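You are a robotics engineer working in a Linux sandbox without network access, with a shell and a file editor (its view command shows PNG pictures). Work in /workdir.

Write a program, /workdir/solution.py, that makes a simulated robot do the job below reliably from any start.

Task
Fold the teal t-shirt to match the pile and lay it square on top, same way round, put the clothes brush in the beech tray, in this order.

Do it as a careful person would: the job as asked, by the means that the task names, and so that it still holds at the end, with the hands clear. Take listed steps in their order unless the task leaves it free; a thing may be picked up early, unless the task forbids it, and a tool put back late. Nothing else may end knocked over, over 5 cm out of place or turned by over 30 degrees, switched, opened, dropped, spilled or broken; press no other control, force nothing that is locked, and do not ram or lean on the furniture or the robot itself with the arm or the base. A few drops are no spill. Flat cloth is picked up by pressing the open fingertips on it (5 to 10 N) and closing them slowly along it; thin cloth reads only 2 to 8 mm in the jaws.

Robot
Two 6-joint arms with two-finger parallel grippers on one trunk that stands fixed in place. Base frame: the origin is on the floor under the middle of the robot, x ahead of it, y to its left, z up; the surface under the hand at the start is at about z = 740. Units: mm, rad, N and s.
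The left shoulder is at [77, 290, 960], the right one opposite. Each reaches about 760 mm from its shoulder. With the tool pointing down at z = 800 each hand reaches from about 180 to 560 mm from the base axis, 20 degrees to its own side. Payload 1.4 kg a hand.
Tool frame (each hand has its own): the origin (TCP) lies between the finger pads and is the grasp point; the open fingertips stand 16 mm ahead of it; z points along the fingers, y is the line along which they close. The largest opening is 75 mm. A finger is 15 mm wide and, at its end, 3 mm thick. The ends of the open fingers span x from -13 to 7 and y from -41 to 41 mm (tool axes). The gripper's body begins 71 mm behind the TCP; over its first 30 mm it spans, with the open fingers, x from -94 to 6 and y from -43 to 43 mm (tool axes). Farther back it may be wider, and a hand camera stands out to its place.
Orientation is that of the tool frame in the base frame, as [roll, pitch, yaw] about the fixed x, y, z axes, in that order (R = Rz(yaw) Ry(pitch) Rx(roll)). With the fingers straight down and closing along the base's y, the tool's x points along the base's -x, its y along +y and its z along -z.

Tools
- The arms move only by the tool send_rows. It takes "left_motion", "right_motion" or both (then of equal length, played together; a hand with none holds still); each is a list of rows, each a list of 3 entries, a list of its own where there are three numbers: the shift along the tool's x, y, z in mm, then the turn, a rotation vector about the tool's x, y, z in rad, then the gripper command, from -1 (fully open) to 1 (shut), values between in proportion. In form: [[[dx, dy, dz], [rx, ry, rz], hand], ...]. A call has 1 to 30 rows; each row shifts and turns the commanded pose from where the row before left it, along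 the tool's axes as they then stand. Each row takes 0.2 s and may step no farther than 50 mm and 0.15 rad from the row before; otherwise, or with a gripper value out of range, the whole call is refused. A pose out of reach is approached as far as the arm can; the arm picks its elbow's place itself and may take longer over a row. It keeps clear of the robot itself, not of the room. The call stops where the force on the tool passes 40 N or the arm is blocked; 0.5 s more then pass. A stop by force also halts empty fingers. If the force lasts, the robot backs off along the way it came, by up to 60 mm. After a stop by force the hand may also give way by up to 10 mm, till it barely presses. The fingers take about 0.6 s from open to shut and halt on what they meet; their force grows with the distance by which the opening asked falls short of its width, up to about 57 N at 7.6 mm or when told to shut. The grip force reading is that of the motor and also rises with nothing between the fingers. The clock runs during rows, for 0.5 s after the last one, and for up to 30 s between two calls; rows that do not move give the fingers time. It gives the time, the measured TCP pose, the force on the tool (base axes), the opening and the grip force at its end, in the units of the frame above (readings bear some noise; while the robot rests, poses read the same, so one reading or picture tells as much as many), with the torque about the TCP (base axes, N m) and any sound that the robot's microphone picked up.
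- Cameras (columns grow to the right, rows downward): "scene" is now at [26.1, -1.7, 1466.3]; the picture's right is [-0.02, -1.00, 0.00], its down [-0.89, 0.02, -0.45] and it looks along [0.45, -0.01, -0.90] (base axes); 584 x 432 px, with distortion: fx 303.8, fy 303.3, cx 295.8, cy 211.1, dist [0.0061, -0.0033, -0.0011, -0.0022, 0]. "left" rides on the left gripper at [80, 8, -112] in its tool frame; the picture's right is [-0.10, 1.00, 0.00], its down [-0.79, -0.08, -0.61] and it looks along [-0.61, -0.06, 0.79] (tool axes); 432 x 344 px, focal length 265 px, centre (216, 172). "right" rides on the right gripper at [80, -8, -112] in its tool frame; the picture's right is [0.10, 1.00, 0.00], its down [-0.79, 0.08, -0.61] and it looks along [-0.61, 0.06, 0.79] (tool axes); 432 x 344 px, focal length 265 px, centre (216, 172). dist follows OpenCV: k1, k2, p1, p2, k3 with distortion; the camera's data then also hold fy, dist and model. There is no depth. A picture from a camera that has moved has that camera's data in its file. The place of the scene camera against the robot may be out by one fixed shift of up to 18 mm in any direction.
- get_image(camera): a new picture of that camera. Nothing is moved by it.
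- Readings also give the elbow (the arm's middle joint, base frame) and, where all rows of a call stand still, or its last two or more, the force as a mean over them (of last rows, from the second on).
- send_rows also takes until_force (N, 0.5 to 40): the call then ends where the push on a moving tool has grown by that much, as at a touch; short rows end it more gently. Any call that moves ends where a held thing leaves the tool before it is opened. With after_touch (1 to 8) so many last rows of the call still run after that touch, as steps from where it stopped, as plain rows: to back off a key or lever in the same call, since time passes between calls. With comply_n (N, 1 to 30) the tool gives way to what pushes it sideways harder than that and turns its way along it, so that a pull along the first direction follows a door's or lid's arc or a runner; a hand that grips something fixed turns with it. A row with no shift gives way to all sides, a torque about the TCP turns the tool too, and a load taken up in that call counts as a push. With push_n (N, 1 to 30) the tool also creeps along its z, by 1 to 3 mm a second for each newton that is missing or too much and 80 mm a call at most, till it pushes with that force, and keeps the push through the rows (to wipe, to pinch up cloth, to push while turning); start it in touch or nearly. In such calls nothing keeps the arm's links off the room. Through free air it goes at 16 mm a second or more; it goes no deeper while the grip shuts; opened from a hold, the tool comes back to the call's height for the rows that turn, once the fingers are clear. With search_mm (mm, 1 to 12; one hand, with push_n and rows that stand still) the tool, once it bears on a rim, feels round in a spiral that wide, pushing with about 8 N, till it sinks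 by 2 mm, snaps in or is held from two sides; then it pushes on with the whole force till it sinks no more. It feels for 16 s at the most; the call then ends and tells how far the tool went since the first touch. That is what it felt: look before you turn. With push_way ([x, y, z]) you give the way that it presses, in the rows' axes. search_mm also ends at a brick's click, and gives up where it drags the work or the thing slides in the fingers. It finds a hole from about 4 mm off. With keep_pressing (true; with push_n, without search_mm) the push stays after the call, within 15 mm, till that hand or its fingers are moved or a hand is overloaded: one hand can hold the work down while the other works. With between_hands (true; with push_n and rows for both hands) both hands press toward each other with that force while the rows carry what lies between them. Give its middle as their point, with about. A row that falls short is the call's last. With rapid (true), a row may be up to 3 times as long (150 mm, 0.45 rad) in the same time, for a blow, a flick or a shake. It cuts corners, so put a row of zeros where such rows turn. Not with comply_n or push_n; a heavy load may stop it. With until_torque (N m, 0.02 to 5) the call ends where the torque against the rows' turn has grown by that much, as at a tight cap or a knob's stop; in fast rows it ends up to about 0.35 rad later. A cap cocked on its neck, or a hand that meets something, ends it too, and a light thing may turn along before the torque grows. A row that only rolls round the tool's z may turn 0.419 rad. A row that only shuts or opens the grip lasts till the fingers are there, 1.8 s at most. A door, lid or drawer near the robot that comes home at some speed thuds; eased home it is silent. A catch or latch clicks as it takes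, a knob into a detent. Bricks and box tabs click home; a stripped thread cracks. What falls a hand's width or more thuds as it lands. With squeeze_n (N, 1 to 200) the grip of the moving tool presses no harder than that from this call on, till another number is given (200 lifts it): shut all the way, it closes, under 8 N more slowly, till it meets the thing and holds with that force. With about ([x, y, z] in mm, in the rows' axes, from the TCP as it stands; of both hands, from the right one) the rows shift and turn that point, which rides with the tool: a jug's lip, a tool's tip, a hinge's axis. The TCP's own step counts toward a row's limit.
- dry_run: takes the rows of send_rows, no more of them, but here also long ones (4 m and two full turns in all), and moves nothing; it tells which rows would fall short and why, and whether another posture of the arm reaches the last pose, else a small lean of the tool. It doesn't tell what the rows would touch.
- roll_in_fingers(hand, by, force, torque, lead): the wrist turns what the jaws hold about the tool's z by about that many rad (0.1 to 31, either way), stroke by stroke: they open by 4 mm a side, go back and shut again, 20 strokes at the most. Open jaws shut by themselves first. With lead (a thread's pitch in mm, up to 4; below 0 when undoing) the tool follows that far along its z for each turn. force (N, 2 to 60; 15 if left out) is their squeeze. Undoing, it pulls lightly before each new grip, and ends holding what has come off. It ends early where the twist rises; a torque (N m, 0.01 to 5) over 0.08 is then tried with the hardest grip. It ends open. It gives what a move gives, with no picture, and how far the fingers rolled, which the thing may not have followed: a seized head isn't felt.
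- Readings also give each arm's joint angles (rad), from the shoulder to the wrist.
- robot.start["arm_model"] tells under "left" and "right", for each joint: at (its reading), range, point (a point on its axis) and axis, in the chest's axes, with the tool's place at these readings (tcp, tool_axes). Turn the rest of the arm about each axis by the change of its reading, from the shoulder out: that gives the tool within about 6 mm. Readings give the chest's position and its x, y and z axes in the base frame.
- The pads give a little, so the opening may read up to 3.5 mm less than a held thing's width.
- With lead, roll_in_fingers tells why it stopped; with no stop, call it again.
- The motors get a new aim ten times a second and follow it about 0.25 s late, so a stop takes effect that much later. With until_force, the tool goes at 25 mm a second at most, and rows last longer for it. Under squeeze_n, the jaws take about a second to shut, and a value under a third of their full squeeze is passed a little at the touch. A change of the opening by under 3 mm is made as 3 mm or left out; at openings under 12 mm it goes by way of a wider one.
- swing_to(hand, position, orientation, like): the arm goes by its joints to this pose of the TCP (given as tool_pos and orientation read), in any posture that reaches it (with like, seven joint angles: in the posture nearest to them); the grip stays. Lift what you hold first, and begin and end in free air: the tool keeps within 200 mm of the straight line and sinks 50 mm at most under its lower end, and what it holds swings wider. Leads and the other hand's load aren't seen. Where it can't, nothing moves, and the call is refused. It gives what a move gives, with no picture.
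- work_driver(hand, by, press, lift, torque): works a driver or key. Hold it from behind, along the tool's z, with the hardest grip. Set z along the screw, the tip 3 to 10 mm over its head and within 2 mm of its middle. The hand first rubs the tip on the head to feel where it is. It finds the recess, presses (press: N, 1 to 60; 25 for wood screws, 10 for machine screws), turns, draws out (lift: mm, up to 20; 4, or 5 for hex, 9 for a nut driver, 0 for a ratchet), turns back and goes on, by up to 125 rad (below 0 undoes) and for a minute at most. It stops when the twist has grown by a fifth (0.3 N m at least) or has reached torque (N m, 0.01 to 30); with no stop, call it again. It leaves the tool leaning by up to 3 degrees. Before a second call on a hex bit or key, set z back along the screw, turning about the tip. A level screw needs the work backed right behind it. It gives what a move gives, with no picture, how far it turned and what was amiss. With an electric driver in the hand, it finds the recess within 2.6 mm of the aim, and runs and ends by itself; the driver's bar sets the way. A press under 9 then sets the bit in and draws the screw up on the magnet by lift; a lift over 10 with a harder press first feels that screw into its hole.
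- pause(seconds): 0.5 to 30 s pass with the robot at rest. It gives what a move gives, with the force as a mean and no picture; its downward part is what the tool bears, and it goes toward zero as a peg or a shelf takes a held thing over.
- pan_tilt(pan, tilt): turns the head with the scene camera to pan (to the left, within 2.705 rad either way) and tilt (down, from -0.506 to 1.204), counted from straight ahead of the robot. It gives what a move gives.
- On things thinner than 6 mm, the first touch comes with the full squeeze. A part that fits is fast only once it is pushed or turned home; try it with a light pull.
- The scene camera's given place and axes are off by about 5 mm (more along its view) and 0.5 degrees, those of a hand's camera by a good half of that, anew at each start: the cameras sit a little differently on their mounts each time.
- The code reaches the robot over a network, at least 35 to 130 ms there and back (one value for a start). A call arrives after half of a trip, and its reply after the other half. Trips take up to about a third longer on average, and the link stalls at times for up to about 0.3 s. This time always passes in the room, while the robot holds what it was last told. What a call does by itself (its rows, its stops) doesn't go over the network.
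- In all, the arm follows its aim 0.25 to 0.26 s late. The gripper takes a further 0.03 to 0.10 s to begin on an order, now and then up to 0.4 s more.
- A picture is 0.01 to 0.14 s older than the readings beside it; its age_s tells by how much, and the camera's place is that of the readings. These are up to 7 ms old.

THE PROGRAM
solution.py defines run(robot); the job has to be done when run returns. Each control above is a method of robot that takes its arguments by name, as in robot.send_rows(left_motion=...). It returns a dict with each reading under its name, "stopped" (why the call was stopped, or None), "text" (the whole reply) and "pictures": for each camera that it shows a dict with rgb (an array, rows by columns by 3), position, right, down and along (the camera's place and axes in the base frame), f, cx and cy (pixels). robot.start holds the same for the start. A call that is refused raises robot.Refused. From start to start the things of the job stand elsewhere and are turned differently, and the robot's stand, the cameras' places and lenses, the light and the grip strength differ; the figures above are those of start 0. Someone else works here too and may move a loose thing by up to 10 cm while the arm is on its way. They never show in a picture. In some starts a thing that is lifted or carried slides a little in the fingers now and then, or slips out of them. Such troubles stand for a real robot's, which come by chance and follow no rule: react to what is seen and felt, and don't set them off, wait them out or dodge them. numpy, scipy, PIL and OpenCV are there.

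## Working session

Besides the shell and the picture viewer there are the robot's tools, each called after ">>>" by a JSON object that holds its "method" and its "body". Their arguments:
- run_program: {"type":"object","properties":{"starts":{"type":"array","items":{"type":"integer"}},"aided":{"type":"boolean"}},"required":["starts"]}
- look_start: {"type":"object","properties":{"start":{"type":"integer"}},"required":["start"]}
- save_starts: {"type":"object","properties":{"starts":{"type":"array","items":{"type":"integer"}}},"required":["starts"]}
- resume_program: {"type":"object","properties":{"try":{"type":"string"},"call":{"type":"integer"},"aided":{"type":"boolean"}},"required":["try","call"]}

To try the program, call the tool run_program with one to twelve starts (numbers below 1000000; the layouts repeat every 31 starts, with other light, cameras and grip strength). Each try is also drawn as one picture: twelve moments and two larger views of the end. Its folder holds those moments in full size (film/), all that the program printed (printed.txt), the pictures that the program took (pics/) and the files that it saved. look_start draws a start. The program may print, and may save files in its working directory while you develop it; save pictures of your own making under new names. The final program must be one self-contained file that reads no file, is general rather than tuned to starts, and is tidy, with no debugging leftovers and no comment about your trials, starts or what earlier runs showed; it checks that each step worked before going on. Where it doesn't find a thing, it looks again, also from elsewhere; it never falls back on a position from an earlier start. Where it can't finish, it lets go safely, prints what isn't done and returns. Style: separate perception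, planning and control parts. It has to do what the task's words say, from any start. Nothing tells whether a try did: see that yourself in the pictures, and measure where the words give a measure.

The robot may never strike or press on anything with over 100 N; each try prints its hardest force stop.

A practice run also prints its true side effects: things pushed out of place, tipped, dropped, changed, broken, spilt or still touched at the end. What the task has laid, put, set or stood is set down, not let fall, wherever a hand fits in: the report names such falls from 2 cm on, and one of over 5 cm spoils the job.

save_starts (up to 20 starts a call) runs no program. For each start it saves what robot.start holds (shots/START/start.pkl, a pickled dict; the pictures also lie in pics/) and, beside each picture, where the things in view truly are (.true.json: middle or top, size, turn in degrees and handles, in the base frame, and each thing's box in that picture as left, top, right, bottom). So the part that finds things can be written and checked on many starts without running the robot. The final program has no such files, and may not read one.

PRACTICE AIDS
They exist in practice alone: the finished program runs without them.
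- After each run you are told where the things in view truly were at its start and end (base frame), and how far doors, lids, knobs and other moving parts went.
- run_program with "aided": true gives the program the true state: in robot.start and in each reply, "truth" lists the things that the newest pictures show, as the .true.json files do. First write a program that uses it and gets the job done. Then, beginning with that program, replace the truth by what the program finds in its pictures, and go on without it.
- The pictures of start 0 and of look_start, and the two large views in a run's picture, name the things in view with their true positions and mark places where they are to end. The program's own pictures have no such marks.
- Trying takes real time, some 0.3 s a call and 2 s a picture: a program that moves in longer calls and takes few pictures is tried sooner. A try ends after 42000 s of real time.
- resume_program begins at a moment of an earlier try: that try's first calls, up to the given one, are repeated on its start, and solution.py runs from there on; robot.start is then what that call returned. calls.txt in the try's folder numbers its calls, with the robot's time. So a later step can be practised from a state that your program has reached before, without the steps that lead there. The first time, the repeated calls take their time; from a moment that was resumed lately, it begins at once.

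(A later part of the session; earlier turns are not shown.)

```bash
cd /workdir && cat src/a_head.py src/e_ctl.py
```

```text
"""Folds the teal t-shirt, lays it on the pile, then puts the clothes brush in the tray.

Lengths are in mm and angles in degrees, in the robot's base frame, unless a name says otherwise.
"""
import math
from dataclasses import dataclass, field, replace
from functools import reduce

import cv2
import numpy as np
from scipy.interpolate import PchipInterpolator
from scipy.ndimage import gaussian_filter1d, map_coordinates
from scipy.optimize import least_squares
from scipy.spatial import ConvexHull
from scipy.spatial.transform import Rotation

HANDS = ("left", "right")
SIDE = {"left": 1.0, "right": -1.0}
UP = np.array([0.0, 0.0, 1.0])
FULL_OPENING = 75.0
TABLE_Z = 740.0
CLOTH_Z = TABLE_Z + 3
PLATE_CORNER = np.array([152.7, 401.0, 910.0])  # the plate that carries the arms: x, |y|, z
PLATE_REAR = -71.5
PILE_TOP = TABLE_Z + 38
TRAY_FLOOR = 5.0  # height over the table


class Trouble(Exception):
    """A step has not worked."""


def norm(v):
    return float(np.linalg.norm(v))


def unit(v):
    return np.asarray(v, float) / max(norm(v), 1e-9)


def way(angle):
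    """The level unit vector of a heading."""
    return np.array([math.cos(math.radians(angle)), math.sin(math.radians(angle))])


def heading(v):
    return math.degrees(math.atan2(v[1], v[0]))


def wrap(angle, period=360.0):
    return (angle + period / 2) % period - period / 2


def at(xy, z):
    return np.array([xy[0], xy[1], z], float)


def turn(rotvec):
    return cv2.Rodrigues(np.asarray(rotvec, float))[0]


def rotvec_of(axes):
    return Rotation.from_matrix(axes).as_rotvec()


def tempered(misfits):
    """Misfits for a least-squares fit that pays little heed to the large ones."""
    return np.sign(misfits) * np.sqrt(np.log1p(misfits ** 2))


@dataclass
class Box:
    """A thing on the table. Its own axes run along its heading (on clothes, toward the collar) and to the left of it."""
    middle: np.ndarray
    heading: float
    size: tuple

    def at(self, middle, heading):
        return Box(np.array(middle, float), float(heading), self.size)

    def toward(self, other, share):
        return self.at(self.middle + share * (other.middle - self.middle), self.heading + share * wrap(other.heading - self.heading))

    def axes(self):
        return np.array([way(self.heading), way(self.heading + 90)])

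    def point(self, ahead, left):
        return self.middle + np.array([ahead, left]) @ self.axes()

    def local(self, points):
        return (points - self.middle) @ self.axes().T

    def corners(self, margin=0.0):
        a, b = np.array(self.size) / 2 + margin
        return np.array([self.point(a, b), self.point(-a, b), self.point(-a, -b), self.point(a, -b)])

    def rim(self, margin=0.0):
        corners = self.corners(margin)
        return np.linspace(corners, np.roll(corners, 1, axis=0), 12).reshape(-1, 2)

    def distance(self, points):
        """How far points lie outside the box; below zero inside it."""
        out = np.abs(self.local(points)) - np.array(self.size) / 2
        return np.linalg.norm(np.maximum(out, 0), axis=-1) + np.minimum(out.max(-1), 0)


# ---------------------------------------------------------------------------------------------
# Control: moving the arms
# ---------------------------------------------------------------------------------------------

SQUEEZE = 50.0  # N
TOUCH = 20.0  # N: more than the joints' friction makes of the force reading


class Hands:
    """Plays ways on the robot. aim is each hand's last goal as a true pose; told and sent are poses as they are read."""

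    def __init__(self, robot):
        self.robot = robot
        self.reply = robot.start
        self.calibration = {h: Calibration(h) for h in HANDS}
        self.told = {h: self.reading(h) for h in HANDS}
        self.aim, self.sent = dict(self.told), dict(self.told)
        self.drag = {h: np.zeros(4) for h in HANDS}
        self.jaws = {h: 0.0 if self.grip_force(h) > 5 else min(self.opening(h), FULL_OPENING) for h in HANDS}

    def reading(self, hand):
        axes = Rotation.from_euler("xyz", self.reply[hand + "_orientation"]).as_matrix()
        return np.array(self.reply[hand + "_tool_pos"], float) + axes @ FINGERTIP, axes

    def pose(self, hand):
        return self.calibration[hand].true_pose(*self.reading(hand))

    def tip(self, hand):
        return self.pose(hand)[0]

    def opening(self, hand):
        return self.reply[hand + "_opening"]

    def grip_force(self, hand):
        return self.reply[hand + "_grasp_force"]

    def loft(self, hand):
        """By how much a hand in free air rests higher over its aim than friction accounts for."""
        return float(np.clip(self.tip(hand)[2] - self.aim[hand][0][2] - 3, 0, 10))

    def move(self, *stops):
        """Takes the hands through the stops."""
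        hands = [h for h in HANDS if any(h in stop.tips for stop in stops)]
        course = [{h: (*self.told[h], self.jaws[h]) for h in hands}]
        for stop in stops:
            course += self.leg(course[-1], stop)
        course, setbacks = course[1:], 0
        while course:
            size = math.ceil(len(course) / math.ceil(len(course) / 30))
            part, course = course[:size], course[size:]
            if not self.send(part):
                setbacks += 1
                course = self.rejoin(part, course, setbacks)

    def leg(self, start, stop):
        """The poses, row by row, that lead from start to a stop."""
        other = next((Arm(h, *self.aim[h]) for h in HANDS if h not in stop.tips), None)
        wishes = {h: stop.axes.get(h, self.aim[h][1]) for h in stop.tips}
        axes = settle(stop.tips, wishes, stop.free, stop.floor, other)[0]
        self.aim.update({h: (np.array(stop.tips[h], float), axes[h]) for h in axes})

        def eased(poses):
            tips = {h: poses[h][0] for h in stop.tips}
            axes = settle(tips, {h: poses[h][1] for h in tips}, stop.free, stop.floor - 10, other)[0]
            return {h: (tips[h], axes[h]) for h in tips}

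        end = dict(start)
        for h, pose in eased({h: self.calibration[h].read_pose(*self.aim[h]) for h in axes}).items():
            end[h] = (*Arm(h, *pose).braced(stop.loads.get(h, np.zeros(3))), start[h][2] if stop.opening is None else stop.opening)
        poses = [start]
        for pose in self.between(start, end, min(stop.pace, 41), stop.rows):
            if not stop.loads and min(pose[h][0][2] for h in stop.tips) > stop.floor + 8:
                pose.update({h: (*better, pose[h][2]) for h, better in eased(pose).items()})
            poses += self.between(poses[-1], pose, 42, 1, 0.13)
        return poses[1:]

    @staticmethod
    def between(start, end, pace, rows, turn_pace=0.12):
        turns = {h: rotvec_of(start[h][1].T @ end[h][1]) for h in start}
        for h in start:
            travel = norm(end[h][0] - start[h][0]) + 17 * norm(turns[h])
            rows = max(rows, math.ceil(travel / pace), math.ceil(norm(turns[h]) / turn_pace))
        return [{h: (start[h][0] + t * (end[h][0] - start[h][0]), start[h][1] @ turn(t * turns[h]),
                     start[h][2] + t * (end[h][2] - start[h][2])) for h in start} for t in np.arange(1, rows + 1) / rows]

    def send(self, poses, **options):
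        """One call of rows. Tells whether they were all played in full."""
        motion = {}
        for h in poses[0]:
            rows = []
            for *wanted, self.jaws[h] in (pose[h] for pose in poses):
                (last_tip, last_axes), (tip, axes) = self.sent[h], self.lead(h, *wanted)
                shift = last_axes.T @ (tip - axes @ FINGERTIP - last_tip) + FINGERTIP
                grip = float(np.clip(1 - 2 * self.jaws[h] / FULL_OPENING, -1, 1))
                rows.append([shift.tolist(), rotvec_of(last_axes.T @ axes).tolist(), grip])
                self.told[h], self.sent[h] = wanted, (tip, axes)
            motion[h + "_motion"] = rows
        self.reply = self.robot.send_rows(squeeze_n=SQUEEZE, **motion, **options)
        short = [h for h in poses[0] if self.reply["stopped"] or h + " hand out of reach" in self.reply["text"]]
        for h in short:
            self.told[h] = self.sent[h] = self.reading(h)
            self.drag[h] = np.zeros(4)
        return not short

    def lead(self, hand, tip, axes):
        """The pose to send for a wanted one: ahead of it by what friction holds the moving joints back."""
        arm = Arm(hand, tip, axes)
        moved = arm.main_joints - Arm(hand, *self.told[hand]).main_joints
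        self.drag[hand] = np.clip(self.drag[hand] + np.clip(moved / 0.012, -0.5, 0.5), -1, 1)
        return arm.nudged((JOINT_LAG * self.drag[hand] - JOINT_SAG))

    def rejoin(self, part, rest, setbacks):
        """After a call that fell short: the poses that lead from where the hands are on along their way."""
        here = {h: (*self.told[h], self.jaws[h]) for h in part[0]}
        gaps = [max(norm(here[h][0] - pose[h][0]) for h in here) for pose in part]
        if setbacks > 3 or min(gaps) > 60 or "blocked" in (self.reply["stopped"] or ""):
            self.aim.update({h: self.pose(h) for h in here})
            raise Trouble("an arm could not follow its way")
        if self.reply["stopped"]:
            rest = part[min(int(np.argmin(gaps)) + 1, len(part) - 1):] + rest
        return self.between(here, rest[0], 30, 1) + rest[1:] if rest else []

    def pinch(self, places, axes, opening, top=TABLE_Z, clear=18.0, press=6.0):
        """Presses the open fingertips on the cloth at the places and closes them along it."""
        places = {h: places[h] + axes[h][:2, 0] * np.clip(30 * axes[h][2, 0], -7, 7) for h in places}

        def over(height, offsets=None):
            return {h: at(places[h], top + height) + (offsets[h] if offsets else 0) for h in places}

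        self.move(Stop(over(clear + 45), axes, opening, pace=48), Stop(over(clear), axes, pace=18))
        trim = {h: at(np.clip(0.6 * (places[h] - self.tip(h)[:2]), -6, 6), -0.6 * self.loft(h)) for h in places}
        firm, light = ({h: part * press * UP for h in places} for part in (1.0, 0.8))
        self.move(Stop(over(4, trim), axes, pace=6), Stop(over(3, trim), axes, pace=8, loads=light),
                  Stop(over(-1, trim), axes, 15, rows=math.ceil((opening - 15) / 6), loads=firm),
                  Stop(over(0, trim), axes, 0, loads=firm), Stop(over(3, trim), axes, rows=3, loads=light))

    def slide(self, places, axes, shift, press=5.0):
        """Presses the open fingertips on the cloth at the places and slides it over the table."""
        def over(height, moved=0.0):
            return {h: at(places[h] + moved * shift, TABLE_Z + height) for h in places}

        loads = {h: press * UP for h in places}
        self.move(Stop(over(65), axes, PINCH_OPENING, pace=48), Stop(over(18), axes, pace=18), Stop(over(4), axes, pace=6), Stop(over(2), axes, loads=loads, rows=2),
                  Stop(over(2, 1), axes, pace=8, loads=loads), Stop(over(20, 1), axes, pace=8), Stop(over(70, 1), axes))

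    def feel_table(self, stop):
        """The heights at which the fingertips are read when they touch the table under a stop."""
        self.move(replace(stop, tips={h: at(tip, TABLE_Z - 2 - self.loft(h)) for h, tip in stop.tips.items()}, pace=4))
        return {h: self.tip(h)[2] for h in stop.tips}

    def skim(self, groups, way_off):
        """Moves just above the table, group by group, and makes up for the height by which each group ends off.

        The hands feel for the table at the end of the first group. Where one is kept from its way, both go straight up.
        """
        self.move(*groups[0])
        loft = {h: self.loft(h) for h in groups[0][-1].tips}
        level = {h: z + 2 - SKIM_Z for h, z in self.feel_table(groups[0][-1]).items()}
        trim = {h: level[h] - loft[h] for h in level}
        hindered = max(level.values()) > 13
        for stops in groups[1:]:
            if hindered:
                break
            self.move(*[replace(stop, tips={h: tip + trim[h] * UP for h, tip in stop.tips.items()}) for stop in stops])
            for h, tip in stops[-1].tips.items():
                off = self.tip(h) - tip - level[h] * UP
                trim[h] = float(np.clip(trim[h] - off[2] * (0.7 if off[2] > 0 else 0.3), level[h] - loft[h] - 8, level[h] + 3))
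                hindered |= off[2] > 14 or norm(off) > 30
        self.move(*([Stop({h: at(self.tip(h), 860) for h in level}, pace=20)] if hindered else way_off))

    def lower(self, stop):
        """Takes the hands gently down to a stop. Tells whether nothing has held them up."""
        self.move(replace(stop, pace=8))
        return all(self.tip(h)[2] - tip[2] < 12 for h, tip in stop.tips.items())

    def let_go(self, hands, opening, rise=60.0):
        """Opens the fingers where they are and draws them off."""
        self.move(Stop({h: self.aim[h][0] + 3 * UP for h in hands}, opening=opening, rows=3),
                  Stop({h: self.aim[h][0] + rise * unit(UP - self.aim[h][1][:, 2]) for h in hands}, pace=15))

    def set_down(self):
        """Lowers whatever the hands hold until it is borne, and lets go of it."""
        hands = [h for h in HANDS if self.jaws[h] < self.opening(h) - 0.5 and self.grip_force(h) > 5]
        if hands:
            here = {h: (*self.told[h], self.jaws[h]) for h in hands}
            low = {h: (at(tip, min(tip[2], TABLE_Z + 22)), axes, jaws) for h, (tip, axes, jaws) in here.items()}
            self.send(self.between(here, low, 20, 1), until_force=TOUCH)
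            self.aim.update({h: self.pose(h) for h in hands})
            self.let_go(hands, 60)

    def park(self):
        """Takes both hands up and aside, out of the scene camera's view of the table."""
        rest = {h: np.array([330.0, 350 * SIDE[h], 1090.0]) for h in HANDS}
        hands = [h for h in HANDS if norm(self.aim[h][0] - rest[h]) > 1]
        if hands:
            self.move(Stop({h: np.maximum(self.aim[h][0], (270, -np.inf, 880)) for h in hands}, pace=45),
                      Stop({h: rest[h] for h in hands}, {h: tool_axes(10 * SIDE[h], 40) for h in hands}, pace=48))
```

```bash
cd /workdir && cat src/f_job.py
```

```text
# ---------------------------------------------------------------------------------------------
# Control: looking
# ---------------------------------------------------------------------------------------------

class Eyes:
    """Takes the pictures, and looks again, also from elsewhere, for what one of them does not show."""

    def __init__(self, robot, hands):
        self.robot, self.hands = robot, hands
        self.pan, self.fix, self.view = None, None, None

    def picture(self, camera):
        return self.robot.get_image(camera=camera)["pictures"][camera]

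    def look(self, pan=0.0):
        """A new view of the whole table, with the hands out of the way."""
        pictures = []
        if pan != self.pan:
            self.robot.pan_tilt(pan=pan, tilt=1.2)
            pictures.append(self.picture("scene"))
        self.hands.park()
        pictures.append(self.picture("scene"))
        if pan != self.pan:
            self.pan, self.fix = pan, aim_scene_camera(pictures)
        self.view = View(Camera(pictures[-1], self.fix))

    def glance(self):
        """A view of the table with the hands left where they are."""
        return View(Camera(self.picture("scene"), self.fix))

    def find(self, name, finder, fresh=True):
        """What a finder makes of the table."""
        for pan in ([] if fresh else [None]) + [self.pan or 0.0, 0.3, -0.3]:
            if pan is not None:
                self.look(pan)
            found = finder(self.view)
            if found is not None:
                return found
        raise Trouble(f"the {name} is not to be seen")

    def sight(self, hand):
        return Sight(self.picture(hand), Arm(hand, *self.hands.reading(hand)), self.hands.opening(hand))

    def close_view(self, hand, place, laden=False):
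        """The table round a place, as a hand's camera sees it."""
        return View(self.hands.calibration[hand].camera(self.sight(hand), laden), place - 190, place + 190)

    def calibrate(self, hand, shirt):
        """Shows a hand the shirt from many sides, to learn how far its readings are off. Tells whether that has worked."""
        self.hands.park()
        sights = []
        for stop in sight_stops(shirt, hand):
            self.hands.move(stop)
            sights.append(self.sight(hand))
        return self.hands.calibration[hand].learn(sights, [1] * (len(sights) - 1) + [2], shirt)


# ---------------------------------------------------------------------------------------------
# Control: the job, step by step
# ---------------------------------------------------------------------------------------------

LEAST_CLOTH = 1.0  # the opening under which the fingers are empty
BOTH_LAYERS = 2.4  # the opening from which they hold the shirt's front and back


class Job:
    def __init__(self, robot):
        self.hands = Hands(robot)
        self.eyes = Eyes(robot, self.hands)
        self.home = self.pile = self.tray = self.clutter = self.site = None
        self.to_do = ["fold the t-shirt and lay it on the pile", "put the clothes brush in the tray"]

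    def survey(self):
        """Finds the things, chooses the site for the folding and clears it of the brush."""
        self.home = self.pile = self.eyes.find("pile", find_pile)
        self.tray = self.eyes.find("tray", find_tray, fresh=False)
        brush = self.eyes.find("brush", find_brush, fresh=False)
        clutter = find_clutter(self.eyes.view, brush)
        self.clutter = clutter[self.tray.distance(clutter) > 60]
        self.site = plan_strip(self.tray, self.clutter)
        rest = plan_brush_rest(self.site, self.pile, self.clutter)
        self.calibrate_hands()
        for attempt in range(6):
            brush = self.eyes.find("brush", find_brush, fresh=attempt > 0)
            if norm(brush.middle - rest.middle) < 30:
                return
            self.shift_brush("left", brush, rest)
        raise Trouble("the brush could not be moved out of the way")

    def calibrate_hands(self):
        for _ in range(3):
            shirt = self.see_shirt(fresh=False)
            agreed = [self.eyes.calibrate(hand, shirt) for hand in ("right", "left")]
            if norm(self.see_shirt().mean(0) - shirt.mean(0)) < 12 and all(agreed):
                return
        raise Trouble("the cameras do not agree on where the t-shirt lies")

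    def see_shirt(self, fresh=True):
        return self.eyes.find("t-shirt", lambda view: find_shirt(view, self.pile), fresh)

    def see_strip(self, fresh=True):
        """The outline of the shirt with its sides folded under, and the box along it."""
        outline = self.see_shirt(fresh)
        outline = self.eyes.view.lifted(outline, STRIP_Z)
        return outline, measure_strip(outline, self.site.heading)

    def see_pile(self, goal, shape=PILE, strip=None, fresh=True):
        """Finds the pile on the way from where it was to a goal."""
        guesses = [self.pile.toward(goal, share) for share in (1, 0.65, 0.3, 0)]
        self.pile = self.eyes.find("pile", lambda view: follow_pile(view, guesses, shape, strip), fresh)

    def push_pile(self, arcs, shape=PILE, strip=None):
        self.hands.skim(*push_course(self.pile, arcs, topped=shape is TOPPED_PILE))
        self.see_pile(reduce(lambda pile, step: arc(pile, *step), arcs, self.pile), shape, strip)

    def take_cloth(self, pinches, opening, thickness=LEAST_CLOTH, **more):
        """Pinches the cloth, again farther in and harder where a hand holds less than a thickness. Gives the tool axes."""
        wanting = None
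        for attempt in range(5):
            places, axes = pinches(3.0 * attempt)
            self.hands.pinch({h: places[h] for h in wanting or places}, axes, opening + 4 * attempt, press=6.5 + 0.9 * attempt, **more)
            wanting = [h for h in places if self.hands.opening(h) < (thickness if attempt < 3 else LEAST_CLOTH)]
            if not wanting:
                return axes
            self.hands.let_go(wanting, opening, 30)
        raise Trouble("the cloth could not be pinched")

    def carry_cloth(self, parts):
        for stops in parts:
            if min(self.hands.opening(h) for h in HANDS) < LEAST_CLOTH / 2 and stops[0].opening is None:
                raise Trouble("the cloth slipped from the fingers")
            self.hands.move(*stops)

    def draw_shirt_near(self):
        """Slides the shirt toward the robot if its shoulder lies too far off. Gives its outline."""
        shirt = self.see_shirt(fresh=False)
        for _ in range(3):
            draw = plan_draw(shirt)
            if draw is None:
                break
            self.hands.slide(*draw)
            shirt = self.see_shirt()
        return shirt

    def fold_sides(self):
        """Makes the shirt into a strip on the site."""
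        hands = self.hands
        shirt = self.draw_shirt_near()
        self.take_cloth(lambda deeper: fold_line_pinch(shirt, "right", deeper), WIDE_PINCH, BOTH_LAYERS)
        hem = hands.aim["right"][0][:2]
        hands.move(Stop({"right": at(hem + (18, -4), 775)}, pace=15),
                   Stop({"right": at(hem + (43, -24), 790)}, {"right": tool_axes(15, 35, 80)}))
        self.take_cloth(lambda deeper: fold_line_pinch(shirt, "left", deeper), PINCH_OPENING)
        self.carry_cloth(wrap_course({h: hands.aim[h][0] for h in HANDS}, self.site))

    def fetch_pile(self):
        """Slides the pile up to the strip's hem."""
        _, strip = self.see_strip()
        if abs(strip.size[0] - STRIP_SIZE[0]) > 70 or abs(strip.size[1] - STRIP_SIZE[1]) > 70:
            raise Trouble("the t-shirt's sides are not folded under")
        berth = pile_berth(strip)
        self.see_pile(self.pile, fresh=False)
        self.home = self.pile
        for slack in (1.0, 1.4, 2.2):
            for _ in range(3):
                if not can_straddle(self.pile, self.home, berth):
                    self.push_pile(plan_fetch(self.pile, berth, self.tray), strip=strip)
            self.hands.skim(*berth_course(self.pile, berth.at(berth.point(0, 4), berth.heading + 2.5)))
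            self.see_pile(berth, strip=strip)
            if berth_miss(self.pile, berth) < slack:
                return
        raise Trouble("the pile could not be brought up to the t-shirt")

    def fold_onto_pile(self):
        """Draws the strip onto the pile, and aims anew before it is laid down: it may have swung, or dragged the top shirt along."""
        hands, bare = self.hands, self.pile
        shirt, strip = self.see_strip(fresh=False)
        axes = self.take_cloth(lambda deeper: middle_pinches(strip, shirt, deeper), WIDE_PINCH, BOTH_LAYERS, top=TABLE_Z + 4, clear=26)
        held = {h: hands.tip(h) for h in HANDS}
        askew = 0.5 - np.clip(hands.opening("left") - hands.opening("right"), -2, 2)  # the thicker pinch has shortened its side more
        self.carry_cloth(flip_course(held, axes, strip, bare, askew)[:2])
        dragged = follow_top(self.eyes.close_view("left", bare.point(-60, 0)), bare)
        askew += np.clip((shoulder_overhang(self.eyes.glance(), bare) - 12) / 4, 0, 7)
        self.carry_cloth(flip_course(held, axes, strip, dragged or bare, askew)[2:])
        if dragged and norm(dragged.middle - bare.middle) > 15:
            hands.skim(*square_course(dragged, bare))
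        self.see_pile(bare, TOPPED_PILE)
        if norm(self.pile.middle - bare.middle) < 40 and abs(wrap(self.pile.heading - bare.heading)) < 18:
            self.pile = bare  # it has not moved, and was seen better without the shirt
        if sum(map(area, self.eyes.view.outlines(self.eyes.view.teal, 2000))) > 2 * math.prod(PILE.size):
            raise Trouble("the t-shirt does not lie on the pile")

    def shirt_is_neat(self):
        """Whether the shirt lies within the outline of the pile."""
        outlines = self.eyes.view.outlines(self.eyes.view.teal, 2000, 12)
        silhouette = TOPPED_PILE.silhouette(self.eyes.view, self.pile.middle, self.pile.heading)
        return all(beyond(outline, silhouette).max() < 15 for outline in outlines)

    def return_pile(self, shape=TOPPED_PILE):
        """Turns the pile back and pushes it to where it stood."""
        goal = self.home.at(self.home.point(-9, -5), self.home.heading + 4)  # the pushes shear the pile a little
        for _ in range(2):
            if wrap(self.pile.heading - goal.heading) > 20:
                turned_back = goal.at((max(goal.middle[0], 305), self.pile.middle[1] - 10), goal.heading)
                self.hands.skim(*twist_course(self.pile, turned_back, self.tray))
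                self.see_pile(turned_back, shape)
        for _ in range(5):
            if self.pile.local(goal.middle)[1] < -20 and abs(wrap(self.pile.heading - goal.heading)) < 45:
                self.push_pile(plan_return(self.pile, goal), shape)
        if not self.pile_is_home():
            raise Trouble("the pile could not be put back")

    def pile_is_home(self):
        return norm(self.pile.middle - self.home.middle) < 45 and abs(wrap(self.pile.heading - self.home.heading)) < 25

    def grasp_brush(self, hand, brush, goal):
        """Takes the brush after a close look, with the lean that keeps it level at its goal. Tells whether the hand holds it."""
        hands, z = self.hands, TABLE_Z + BRUSH_GRIP
        pitch = pitch_of(brush_stop(hand, handier(hand, goal, z), z).axes[hand])
        brush = handier(hand, brush, z, pitch)
        for _ in range(5):
            axes = brush_stop(hand, brush, z, pitch).axes
            hands.move(Stop({hand: at(brush.middle, z) - 70 * axes[hand][:, 2]}, axes, FULL_OPENING, pace=45))
            seen = find_brush(self.eyes.close_view(hand, brush.middle))
            if seen is None:
                return False
            shift, turned = seen.middle - brush.middle, wrap(seen.heading - brush.heading, 180)
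            if norm(shift) > 9 or abs(turned) > 8:
                brush = handier(hand, seen, z, pitch)
                continue
            brush = brush.at(seen.middle, brush.heading + turned)
            axes = brush_stop(hand, brush, z, pitch).axes
            tips = {hand: at(brush.middle, z + 30 * abs(axes[hand][2, 1]))}
            if hands.lower(Stop(tips, axes)):
                hands.move(Stop(tips, axes, 0, rows=2), Stop(tips, axes, rows=3))
                if self.holds_brush(hand):
                    return True
            hands.let_go([hand], FULL_OPENING)
        return False

    def holds_brush(self, hand):
        return 24 < self.hands.opening(hand) < 55

    def shift_brush(self, hand, brush, goal, into_tray=False):
        """One try at taking the brush and setting it down at a goal. If the tray is gone from there, the brush is put back."""
        hands = self.hands
        if not self.grasp_brush(hand, brush, goal):
            return
        tip, axes = hands.pose(hand)
        origin, z, pitch = brush.at(tip[:2], heading(axes[:2, 1]) - 90), tip[2], pitch_of(axes)
        hurdles = np.vstack([self.clutter, self.tray.rim(50)])

        def carry(start, end):
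            for stops in in_groups(carry_course(hand, start, end, z, pitch, self.pile, hurdles), 9):
                if self.holds_brush(hand):
                    hands.move(*stops)
            return self.holds_brush(hand)

        def lay_in_tray():
            tray = follow_tray(self.eyes.close_view(hand, goal.middle, laden=True), self.tray)
            if tray is None:
                return False
            inside = goal.at(tray.middle, goal.heading + wrap(tray.heading - goal.heading, 180) / 2)
            hands.move(brush_stop(hand, inside, z + HIGH_CARRY - 6, pitch, 10))
            return hands.lower(brush_stop(hand, inside, z + TRAY_FLOOR - 3, pitch))

        goal = handier(hand, goal, z, pitch)
        if carry(origin, goal):
            if not into_tray:
                hands.lower(brush_stop(hand, goal, z, pitch))
            elif not lay_in_tray() and carry(goal, origin):
                hands.lower(brush_stop(hand, origin, z, pitch))
        hands.let_go([hand], BRUSH.size[1] + 14, 70)

    def put_brush_in_tray(self):
        """The left hand brings the brush within the reach of the right one, which lays it in the tray."""
        for attempt in range(9):
            brush = self.eyes.find("brush", find_brush, fresh=attempt > 0)
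            self.tray = self.eyes.find("tray", find_tray, fresh=False)
            if self.tray.distance(brush.corners(-8)).max() < 0:
                return
            if brush.middle[1] > 120:
                self.shift_brush("left", brush, HANDOVER)
            else:
                self.shift_brush("right", brush, brush.at(self.tray.middle, self.tray.heading), into_tray=True)
        raise Trouble("the brush does not lie in the tray")

    def work(self):
        self.survey()
        self.fold_sides()
        self.fetch_pile()
        self.fold_onto_pile()
        self.return_pile()
        self.to_do.pop(0)
        if not self.shirt_is_neat():
            print("The t-shirt lies on the pile, but not quite square.")
        self.put_brush_in_tray()
        self.to_do.pop(0)

    def give_up(self):
        """Lets go, leaves the pile where it stood and takes the hands away."""
        self.hands.set_down()
        self.hands.park()
        if self.home is not None and not self.pile_is_home():
            self.see_pile(self.pile)
            self.return_pile(PILE)


def run(robot):
    job = Job(robot)
    for stage in (job.work, job.give_up, job.hands.park):
        try:
            stage()
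            break
        except (Trouble, ValueError, robot.Refused) as trouble:
            print(f"Stopped: {trouble}.")
    for step in job.to_do:
        print(f"Not done: {step}.")
```

```bash
cd /workdir && cat src/d_plan.py
```

```text
# ---------------------------------------------------------------------------------------------
# Planning: the job
#
# The shirt is pinched at the hem and the shoulder on its left fold line, hung up, and laid down with
# a sweep out and back that leaves both sides folded under: a strip. The pile is slid up to the strip's
# hem. The strip is lifted by its middle and drawn onto the pile, which folds its lower half under.
# Then the pile is slid back to its place.
# ---------------------------------------------------------------------------------------------

STRIP_SIZE = (460.0, 216.0)
STRIP_Z = TABLE_Z + 15  # height of its rounded edges
STRIP_HEADING = 77.0
STRIP_ENDS = {"left": (244.0, 88.0), "right": (-206.0, 88.0)}  # where the pinches end, in the strip's axes
STRIP_SPARE = {"left": -15.0, "right": -21.0}  # its ends spread when it is drawn onto the pile
PINCH_OPENING, WIDE_PINCH = 38.0, 42.0  # the wider one is for loose layers
HEM_GAP = 16.0  # between the strip and the pile
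PILE_DRAG = 2.4  # N
PILE_GYRATION = 105.0  # the radius at which friction resists the pile's turning
JAW_SKEW = 4.0  # between the line of the two open fingertips and the tool's y
SKIM_Z = TABLE_Z + 5  # the height of the fingertips as they push the pile
NEAREST_PUSH = 280.0  # the least x at which the pushing hand stays clear of the robot
EASY_REACH = 620.0  # from an arm's base to where it pinches well
BRUSH_GRIP = 12.0  # height of the fingertips over the foot of the brush
LOW_CARRY, HIGH_CARRY = 15.0, 40.0  # heights of its foot over the table
HANDOVER = Box(np.array([400.0, 0.0]), 0.0, BRUSH.size)


def level_axes(places, wishes, z=CLOTH_Z):
    """Tool axes near the wished ones with which each hand's two fingertips meet the table together."""
    hinge = next(iter(wishes.values()))[:, 1]
    return settle({h: at(places[h], z) for h in places}, wishes, hinge, level=True)[0]


def plan_strip(tray, clutter):
    """Where the strip is to lie: clear of other things, and with room for the pile at its hem."""
    def cost(strip):
        berth = pile_berth(strip)
        crowding = max(22 - strip.distance(clutter).min(initial=99), 0) + max(30 - tray.distance(berth.corners()).min(), 0)
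        return norm(strip.point(-strip.size[0] / 2, 0) - (382, -47)) + 3 * crowding

    hems = [np.array([x, y]) for x in np.arange(352.0, 383, 5) for y in np.arange(-97.0, -46, 5)]
    return min((Box(hem + way(STRIP_HEADING) * STRIP_SIZE[0] / 2, STRIP_HEADING, STRIP_SIZE) for hem in hems), key=cost)


def pile_berth(strip):
    """The pile in line with a strip, its collar end toward the strip's hem."""
    return Box(strip.point(-(strip.size[0] + PILE.size[0]) / 2 - HEM_GAP, 0), strip.heading, PILE.size)


def berth_miss(pile, berth):
    """How far the pile's collar end and its heading are off its berth, as a share of what does no harm."""
    shift = pile.point(pile.size[0] / 2, 0) - berth.point(berth.size[0] / 2, 0)
    return max(np.abs([*berth.axes() @ shift, wrap(pile.heading - berth.heading)]) / (28, 16, 8))


def plan_brush_rest(strip, pile, clutter):
    """A free place left of the strip where the brush can wait."""
    def cost(rest):
        crowding = max(50 - rest.distance(clutter).min(initial=99), 0) + max(70 - strip.distance(rest.corners()).min(), 0)
        return norm(rest.middle - (290, 530)) + 6 * crowding

    nearest = max(pile.corners()[:, 0].min() + 5, 235)
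    places = [np.array([x, y]) for x in nearest + np.arange(0, 200, 10) for y in np.arange(470.0, 620, 10)]
    return min((Box(place, 80.0, BRUSH.size) for place in places), key=cost)


def fold_line_pinch(shirt, hand, deeper=0.0):
    """Where and with which tool axes a hand pinches the left fold line: the right at the hem, the left at the shoulder."""
    corner, distance, inset = {"right": (142, 91, 22), "left": (70, -197, 9)}[hand]
    edge, inward = edge_point(shirt, corner, distance)
    place = {hand: edge + (inset + deeper) * way(inward)}
    return place, level_axes(place, {hand: tool_axes(0)})


def plan_draw(shirt):
    """Where the hands press on the left sleeve and hem corner, and how they slide, to bring the shoulder within reach; None if it is."""
    shoulder = fold_line_pinch(shirt, "left")[0]["left"]
    excess = norm(shoulder - arm_base("left")) - EASY_REACH
    if excess < 30:
        return None
    places = {"left": shirt[np.argmax(shirt @ way(70))] + 55 * way(-108), "right": shirt[np.argmax(shirt @ way(142))] + 58 * way(-58)}
    axes = level_axes(places, {"left": tool_axes(-18), "right": tool_axes(45, 25)})
    return places, axes, min(1.1 * excess, 100) * unit(places["left"] - shoulder)


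def sight_stops(shirt, hand):
    """Stops from which a hand's camera sees the shirt's edge in many postures; the last is over the hand's first pinch."""
    side, middle = SIDE[hand], shirt.mean(0)

    def toward(corner, inset, distance, yaw=0.0, lean=0.0):
        place = shirt[np.argmax(shirt @ way(corner * side))]
        place = at(place + inset * unit(middle - place), CLOTH_Z)
        reach = heading(place[:2] - arm_base(hand))
        axes = wish = tool_axes(reach + yaw, lean, reach)
        tip = place + distance * UP
        for _ in range(4):
            axes = settle({hand: tip}, {hand: wish})[0][hand]
            tip = np.maximum((tip + place - distance * axes[:, 2] + 0.28 * (distance - 160) * axes[:, 0]) / 2, (270, -np.inf, 0))
        return Stop({hand: tip}, {hand: axes}, PINCH_OPENING, pace=45)

    place, axes = fold_line_pinch(shirt, hand)
    return [toward(90, 70, 200, 75), toward(90, 40, 90), toward(90, 70, 200, -75), toward(140, 40, 120), toward(90, 230, 260),
            toward(-90, 60, 170, lean=20), Stop({hand: at(place[hand], 803)}, axes, pace=45)]


def wrap_course(held, strip):
    """The way of the hands from the two pinches on the fold line to the laid strip: the lift, the sweeps out and back, and the letting go."""
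    along, across = way(strip.heading), way(strip.heading - 90)
    ends = {h: strip.point(*STRIP_ENDS[h]) for h in HANDS}
    first = (held["left"] + held["right"])[:2] / 2
    hang = (ends["left"] + ends["right"]) / 2 + 65 * across
    between = hang + (45, -85)

    def carried(middle, angle, span, z, left, right):
        return Stop({h: at(middle + SIDE[h] * way(angle) * span / 2, z) for h in HANDS}, {"left": left, "right": right})

    def swept(out, z, lean, spare=1.0, **more):
        tips = {h: at(ends[h] + (out + spare * STRIP_SPARE[h]) * across, z + spare * STRIP_SPARE[h]) for h in HANDS}
        axes = {h: tool_axes(strip.heading - 2 - 5 * SIDE[h], lean, strip.heading - 92) for h in HANDS}
        return Stop(tips, axes, free=at(along, 0), **more)

    lift = [Stop({"left": at(held["left"], 800)}, pace=20),
            carried(0.7 * first + 0.3 * between, 15, 360, 840, tool_axes(15, 15, 0), tool_axes(25, 30, 60)),
            carried(0.2 * first + 0.8 * between, 42, 405, 940, tool_axes(40, 20, 0), tool_axes(45, 20, 30)),
            carried((between + hang) / 2, 62, 438, 1060, tool_axes(58, 35, 0), tool_axes(72, 30, 0)),
            swept(72, 1140, 45, 0.5), swept(12, 1150, 45, 0.5, pace=15)]
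    out = [swept(37, 1110, 42, 0.7, pace=15), swept(187, 1011, 35, pace=22), swept(273, 925, 35, pace=22)]
    back = [swept(136, 855, 30, 0.5, pace=20), swept(25, 772, 20, 0, pace=20), swept(0, 752, 20, 0, pace=10)]
    let_go = [swept(-3, 758, 20, 0, opening=30, rows=3), swept(-15, 780, 10, 0, pace=10), swept(-5, 830, 0, 0)]
    return lift, out, back, let_go


def middle_pinches(strip, outline, deeper=0.0):
    """Where and with which tool axes the hands pinch the two edges of the strip, on the line of its last fold."""
    station = strip.size[0] / 2 - 240
    right, left = strip_edges(outline, strip, station)
    places = {"left": strip.point(station, left - 15 - deeper), "right": strip.point(station, right + 15 + deeper)}
    return places, level_axes(places, {"left": tool_axes(strip.heading - 90, 10), "right": tool_axes(strip.heading - 75, 10)}, 745)


def flip_course(held, axes, strip, pile, askew):
    """The way that draws the strip, held at its middle, in an arch onto the pile: the lift, the climb, the descent and the letting go.

    The hands go highest and slowest where the strip's ends cross the pile's edge. askew swings these ends to the left.
    """
    first, last = (held["left"] + held["right"])[:2] / 2, pile.point(-107, -9)
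    span = norm((held["left"] - held["right"])[:2]) + 4
    top = PILE_TOP - TABLE_Z
    stretching = rotvec_of(tool_axes(strip.heading - 115, 36, strip.heading - 180) @ axes["left"].T)  # the left hand reaches past the robot

    def stop(share, height, wider=0.0, pace=49.0, **more):
        turned = share * (wrap(pile.heading - strip.heading) + askew)
        left = way(strip.heading + 90 + turned)
        tips = {h: at(first + share * (last - first) + SIDE[h] * left * (span + wider) / 2, TABLE_Z + height) for h in HANDS}
        wishes = {"left": turn(np.interp(share, (0.88, 0.99), (0, 1)) * stretching) @ axes["left"], "right": axes["right"]}
        return Stop(tips, {h: turn(UP * math.radians(turned)) @ wishes[h] for h in HANDS}, pace=pace, free=at(left, 0), **more)

    keys = np.array([(0.01, 25), (0.2, 100), (0.5, 138), (0.66, 168), (0.77, 181), (0.865, 152), (0.935, 112), (1.0, top + 22)])
    run = np.concatenate([[0], np.cumsum(np.linalg.norm(np.diff(keys, axis=0) * (norm(last - first), 1), axis=1))])

    def arch(start, end):
        points = PchipInterpolator(run, keys)(np.linspace(start, end, int((end - start) / 20) + 2)[1:])
        return [stop(share, height, pace=6 if 0.6 < share < 0.95 else 49) for share, height in points]

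    let_go = [stop(1, top + 24, opening=32, rows=3, floor=PILE_TOP), stop(1.012, top + 55, 20, 10), stop(0.98, top + 95, 40, 30)]
    return [stop(*keys[0], pace=10)], arch(0, run[5]), arch(run[5], run[-1]), let_go


def arc(pile, distance, turned):
    """The pile after it has slid to its left by a distance (below zero: to its right) while turning evenly."""
    chord = distance * np.sinc(turned / 360)
    return pile.at(pile.middle + chord * way(pile.heading + 90 + turned / 2), pile.heading + turned)


def push_station(distance, turned):
    """How far ahead of its middle the pile has to be pushed to go along an arc."""
    return float(np.clip(PILE_GYRATION ** 2 * math.radians(turned) / distance, -58, 58))


def plan_arcs(pile, distance, miss):
    """One or two arcs, each a distance and a turn, after which a function of the pile's place gives the least miss."""
    def misfit(guess):
        end, cramped = pile, []
        for turned in guess[1:]:
            end = arc(end, guess[0], turned)
            hand = end.point(push_station(guess[0], turned), -np.sign(distance) * pile.size[1] / 2)
            cramped.append(max(NEAREST_PUSH - hand[0], 0) / 3)
        bends = np.abs(guess[1:]) / (abs(guess[0]) + 1)
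        backward = max(10 - guess[0] * np.sign(distance), 0)
        return np.concatenate([miss(end), bends / 0.35, np.maximum(bends - 0.33, 0) / 0.01, cramped, [backward]])

    fits = [least_squares(misfit, [distance / count] + [0.0] * count) for count in (1, 2)]
    length, *turns = min(fits, key=lambda fit: fit.cost + 0.3 * len(fit.x)).x
    return [(length, turned) for turned in turns]


def can_straddle(pile, home, berth):
    """Whether the right hand fits behind the pile's rear right corner, clear of the robot and of the wall."""
    no_room_to_push = pile.middle[1] > berth.middle[1] - 60
    return no_room_to_push or pile.corners()[2, 0] > 235 and pile.middle[1] > max(home.middle[1] + 25, -290)


def plan_fetch(pile, berth, tray):
    """The arcs that take the pile to where both hands reach it."""
    def miss(end):
        corners = end.corners()
        return [max(255 - corners[2, 0], 0) / 6, max(280 - end.middle[0], 0) / 15, max(25 - tray.distance(corners).min(), 0) / 4,
                (end.middle[1] - berth.middle[1] + 42) / 2, (end.heading - 38) / 8]

    return plan_arcs(pile, max(berth.middle[1] - 42 - pile.middle[1], 30), miss)


def plan_return(pile, home):
    return plan_arcs(pile, pile.local(home.middle)[1], lambda end: [*(end.middle - home.middle) / (8, 3), wrap(end.heading - home.heading) / 4])


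def in_groups(stops, size=5):
    count = math.ceil(len(stops) / size)
    return [stops[len(stops) * i // count:len(stops) * (i + 1) // count] for i in range(count)]


def push_course(pile, arcs, topped):
    """Groups of stops with which the open right hand pushes the pile by its side along arcs; then the way off it."""
    side = np.sign(arcs[0][0])
    lean, drag = (18, 1.3 * PILE_DRAG) if topped else (10, PILE_DRAG)
    first_lean = lean if topped or side < 0 else -14  # at the table's end the wrist keeps away from the wall
    start = pile.middle

    def stop(pile, ahead, gap, height=0.0, force=0.0, pace=30.0):
        push = pile.heading + 90 * side
        tilt = min(lean, first_lean + 16 * (gap < 20) + norm(pile.middle - start) / 5)
        tip = at(pile.point(ahead, -side * (pile.size[1] / 2 + 14 + gap)), SKIM_Z + height)
        return Stop({"right": tip}, {"right": tool_axes(wrap(push + 180 + JAW_SKEW), tilt, push)}, FULL_OPENING, pace,
                    floor=SKIM_Z, loads={"right": -force * at(way(push), 0)})

    groups = []
    for distance, turned in arcs:
        ahead = push_station(distance, turned)
        if not groups:
            groups.append([stop(pile, ahead, 36, 115, pace=48), stop(pile, ahead, 36, 35), stop(pile, ahead, 30, 6, pace=8)])
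        groups.append([stop(pile, ahead, 12, pace=14), stop(pile, ahead, 3, pace=10), stop(pile, ahead, 0, force=drag, pace=8)])
        steps = math.ceil(abs(distance) / 12)
        groups += in_groups([stop(arc(pile, t * distance, t * turned), ahead, 0, force=drag) for t in np.arange(1, steps + 1) / steps])
        pile = arc(pile, distance, turned)
        groups.append([stop(pile, ahead, 2, pace=10), stop(pile, ahead, 14, pace=12)])
    return groups, [stop(pile, ahead, 19, 20, pace=15), stop(pile, ahead, 40, 115, pace=40)]


def square_course(top, pile):
    """The push from behind that takes the pile's top shirt back over the lower one."""
    crosswise = Box(top.middle, top.heading - 90, top.size[::-1])
    return push_course(crosswise, [(top.local(pile.middle)[0], wrap(pile.heading - top.heading))], topped=True)


def two_hand_course(stop, poses, gap, force):
    """Groups of stops with which both hands close in on the pile and take it through poses; then the way off it."""
    first, last = poses[0], poses[-1]
    groups = [[stop(first, gap, 105, pace=48), stop(first, gap, 34), stop(first, gap, 14, pace=8), stop(first, 0.7 * gap, 10, pace=8)],
              [stop(first, 3, pace=8), stop(first, 0, force=force / 2, pace=6)]]
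    groups += in_groups([stop(pose, 0, force=force) for pose in poses[1:]])
    return groups, [stop(last, 2, 5, pace=8), stop(last, 0.5 * gap, 20, pace=10), stop(last, gap, 45, pace=20), stop(last, gap, 115, pace=35)]


def shares(pile, goal):
    steps = math.ceil(math.hypot(norm(goal.middle - pile.middle), 2.4 * wrap(goal.heading - pile.heading)) / 12)
    return np.linspace(0, 1, steps + 2)


def berth_course(pile, berth):
    """The open fingers of the two hands straddle opposite corners of the pile and guide it to its berth."""
    half = np.array(pile.size) / 2
    opening = 56.0

    def pose(share):
        askew = (1 - share) * wrap(pile.heading - berth.heading)
        ahead, left = (1 - share) * berth.local(pile.middle)
        return berth.at(berth.point(min(ahead, half[0] - half @ np.abs(way(askew)) + 12 * (1 - share)), left), berth.heading + askew)

    def stop(pile, gap, height=0.0, force=0.0, pace=30.0):
        diagonal = pile.heading + 45
        skew = {"left": 0.0, "right": np.clip(min((275 - pile.corners()[2, 0]) / 1.5, 100 - diagonal), 0, 22)}  # clear of the robot
        axes = {h: tool_axes(diagonal - 180 + skew[h], lean) for h, lean in zip(HANDS, (32, -10))}
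        outward = {h: gap * way(diagonal) + 7 * way(diagonal + skew[h]) - opening / 2 * way(diagonal - skew[h]) for h in HANDS}
        tips = {h: at(pile.point(*SIDE[h] * half) + SIDE[h] * outward[h], SKIM_Z - 2.5 * SIDE[h] + height) - 3 * axes[h][:, 0] for h in HANDS}
        return Stop(tips, axes, opening, pace, floor=SKIM_Z, free=axes["left"][:, 1], loads={h: SIDE[h] * force * at(way(diagonal), 0) for h in HANDS})

    return two_hand_course(stop, [pile] + [pose(share) for share in shares(pile, berth)[1:]], 24.0, 4.0)


def twist_course(pile, goal, tray):
    """The shut fingers of the two hands push on opposite sides of the pile, near its ends, and turn it clockwise."""
    contact = np.array([80.0, pile.size[1] / 2])

    def pose(share):
        return pile.at(pile.middle + min(2.5 * share, 1) * (goal.middle - pile.middle), pile.heading + share * wrap(goal.heading - pile.heading))

    def stop(pile, gap, height=0.0, force=0.0, pace=30.0):
        outward = at(way(pile.heading + 90), 0)
        axes = {"left": tool_axes(-86, 38), "right": tool_axes(-65, 12, pile.heading + 90)}
        girth = {h: np.abs(outward @ axes[h]) @ [7.5, 3, 0] for h in HANDS}
        tips = {h: at(pile.point(*SIDE[h] * contact), SKIM_Z - 1.5 - 3 * SIDE[h] + height) + SIDE[h] * outward * (gap + girth[h]) - 3 * axes[h][:, 0] for h in HANDS}
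        return Stop(tips, axes, 0, pace, floor=SKIM_Z, free=outward, loads={h: SIDE[h] * force * outward for h in HANDS})

    gap = float(np.clip(tray.distance(pile.point(*-contact)) - 22, 16, 24))
    return two_hand_course(stop, [pose(share) for share in shares(pile, goal)], gap, 1.1 * PILE_DRAG)


def brush_stop(hand, brush, z, pitch=0.0, pace=25.0):
    """The stop at which a hand holds the brush across its width, raised by as much as a lean makes its ends hang lower."""
    wish = tool_axes(brush.heading, pitch)
    hinge = at(way(heading(brush.middle - arm_base(hand)) - 90), 0)
    axes = settle({hand: at(brush.middle, z)}, {hand: wish}, hinge)[0]
    droop = np.abs(brush.axes() @ (axes[hand] @ wish.T)[2, :2]) @ brush.size / 2
    return Stop({hand: at(brush.middle, z + droop)}, axes, pace=pace, free=hinge)


def pitch_of(axes):
    """How far the fingers lean along the brush that they hold."""
    return -math.degrees(math.asin(axes[2, 0]))


def roll_for(hand, brush):
    return wrap(brush.heading - heading(brush.middle - arm_base(hand)))


def handier(hand, brush, z, pitch=0.0):
    """The brush, headed whichever way round a hand holds it more easily."""
    ways = [brush.at(brush.middle, wrap(brush.heading + turned)) for turned in (0, 180)]
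    return min((b for b in ways if abs(roll_for(hand, b)) < 105), key=lambda b: brush_stop(hand, b, z, pitch).tips[hand][2] + abs(roll_for(hand, b)) / 20)


def carry_course(hand, brush, goal, z, pitch, pile, hurdles):
    """The way that takes the held brush to above a goal: round the pile, and low until it nears the points in hurdles.

    z is the height of the fingertips while the brush stands on the table.
    """
    corners = [brush.middle, goal.middle]
    if pile.distance(np.linspace(*corners, 20)).min() < 90:
        corners.insert(1, pile.point(pile.size[0] / 2 + 90, pile.size[1] / 2 + 100))
    places = np.vstack([brush.middle] + [np.linspace(a, b, int(norm(b - a) / 22) + 2)[1:] for a, b in zip(corners, corners[1:])])
    course, clearance = [], LOW_CARRY
    for place, roll in zip(places, np.linspace(roll_for(hand, brush), roll_for(hand, goal), len(places))):
        if np.linalg.norm(hurdles - place, axis=1).min(initial=np.inf) < 115:
            clearance = HIGH_CARRY
        course.append(brush_stop(hand, brush.at(place, heading(place - arm_base(hand)) + roll), z + clearance, pitch, 25 if course else 10))
    return course
```

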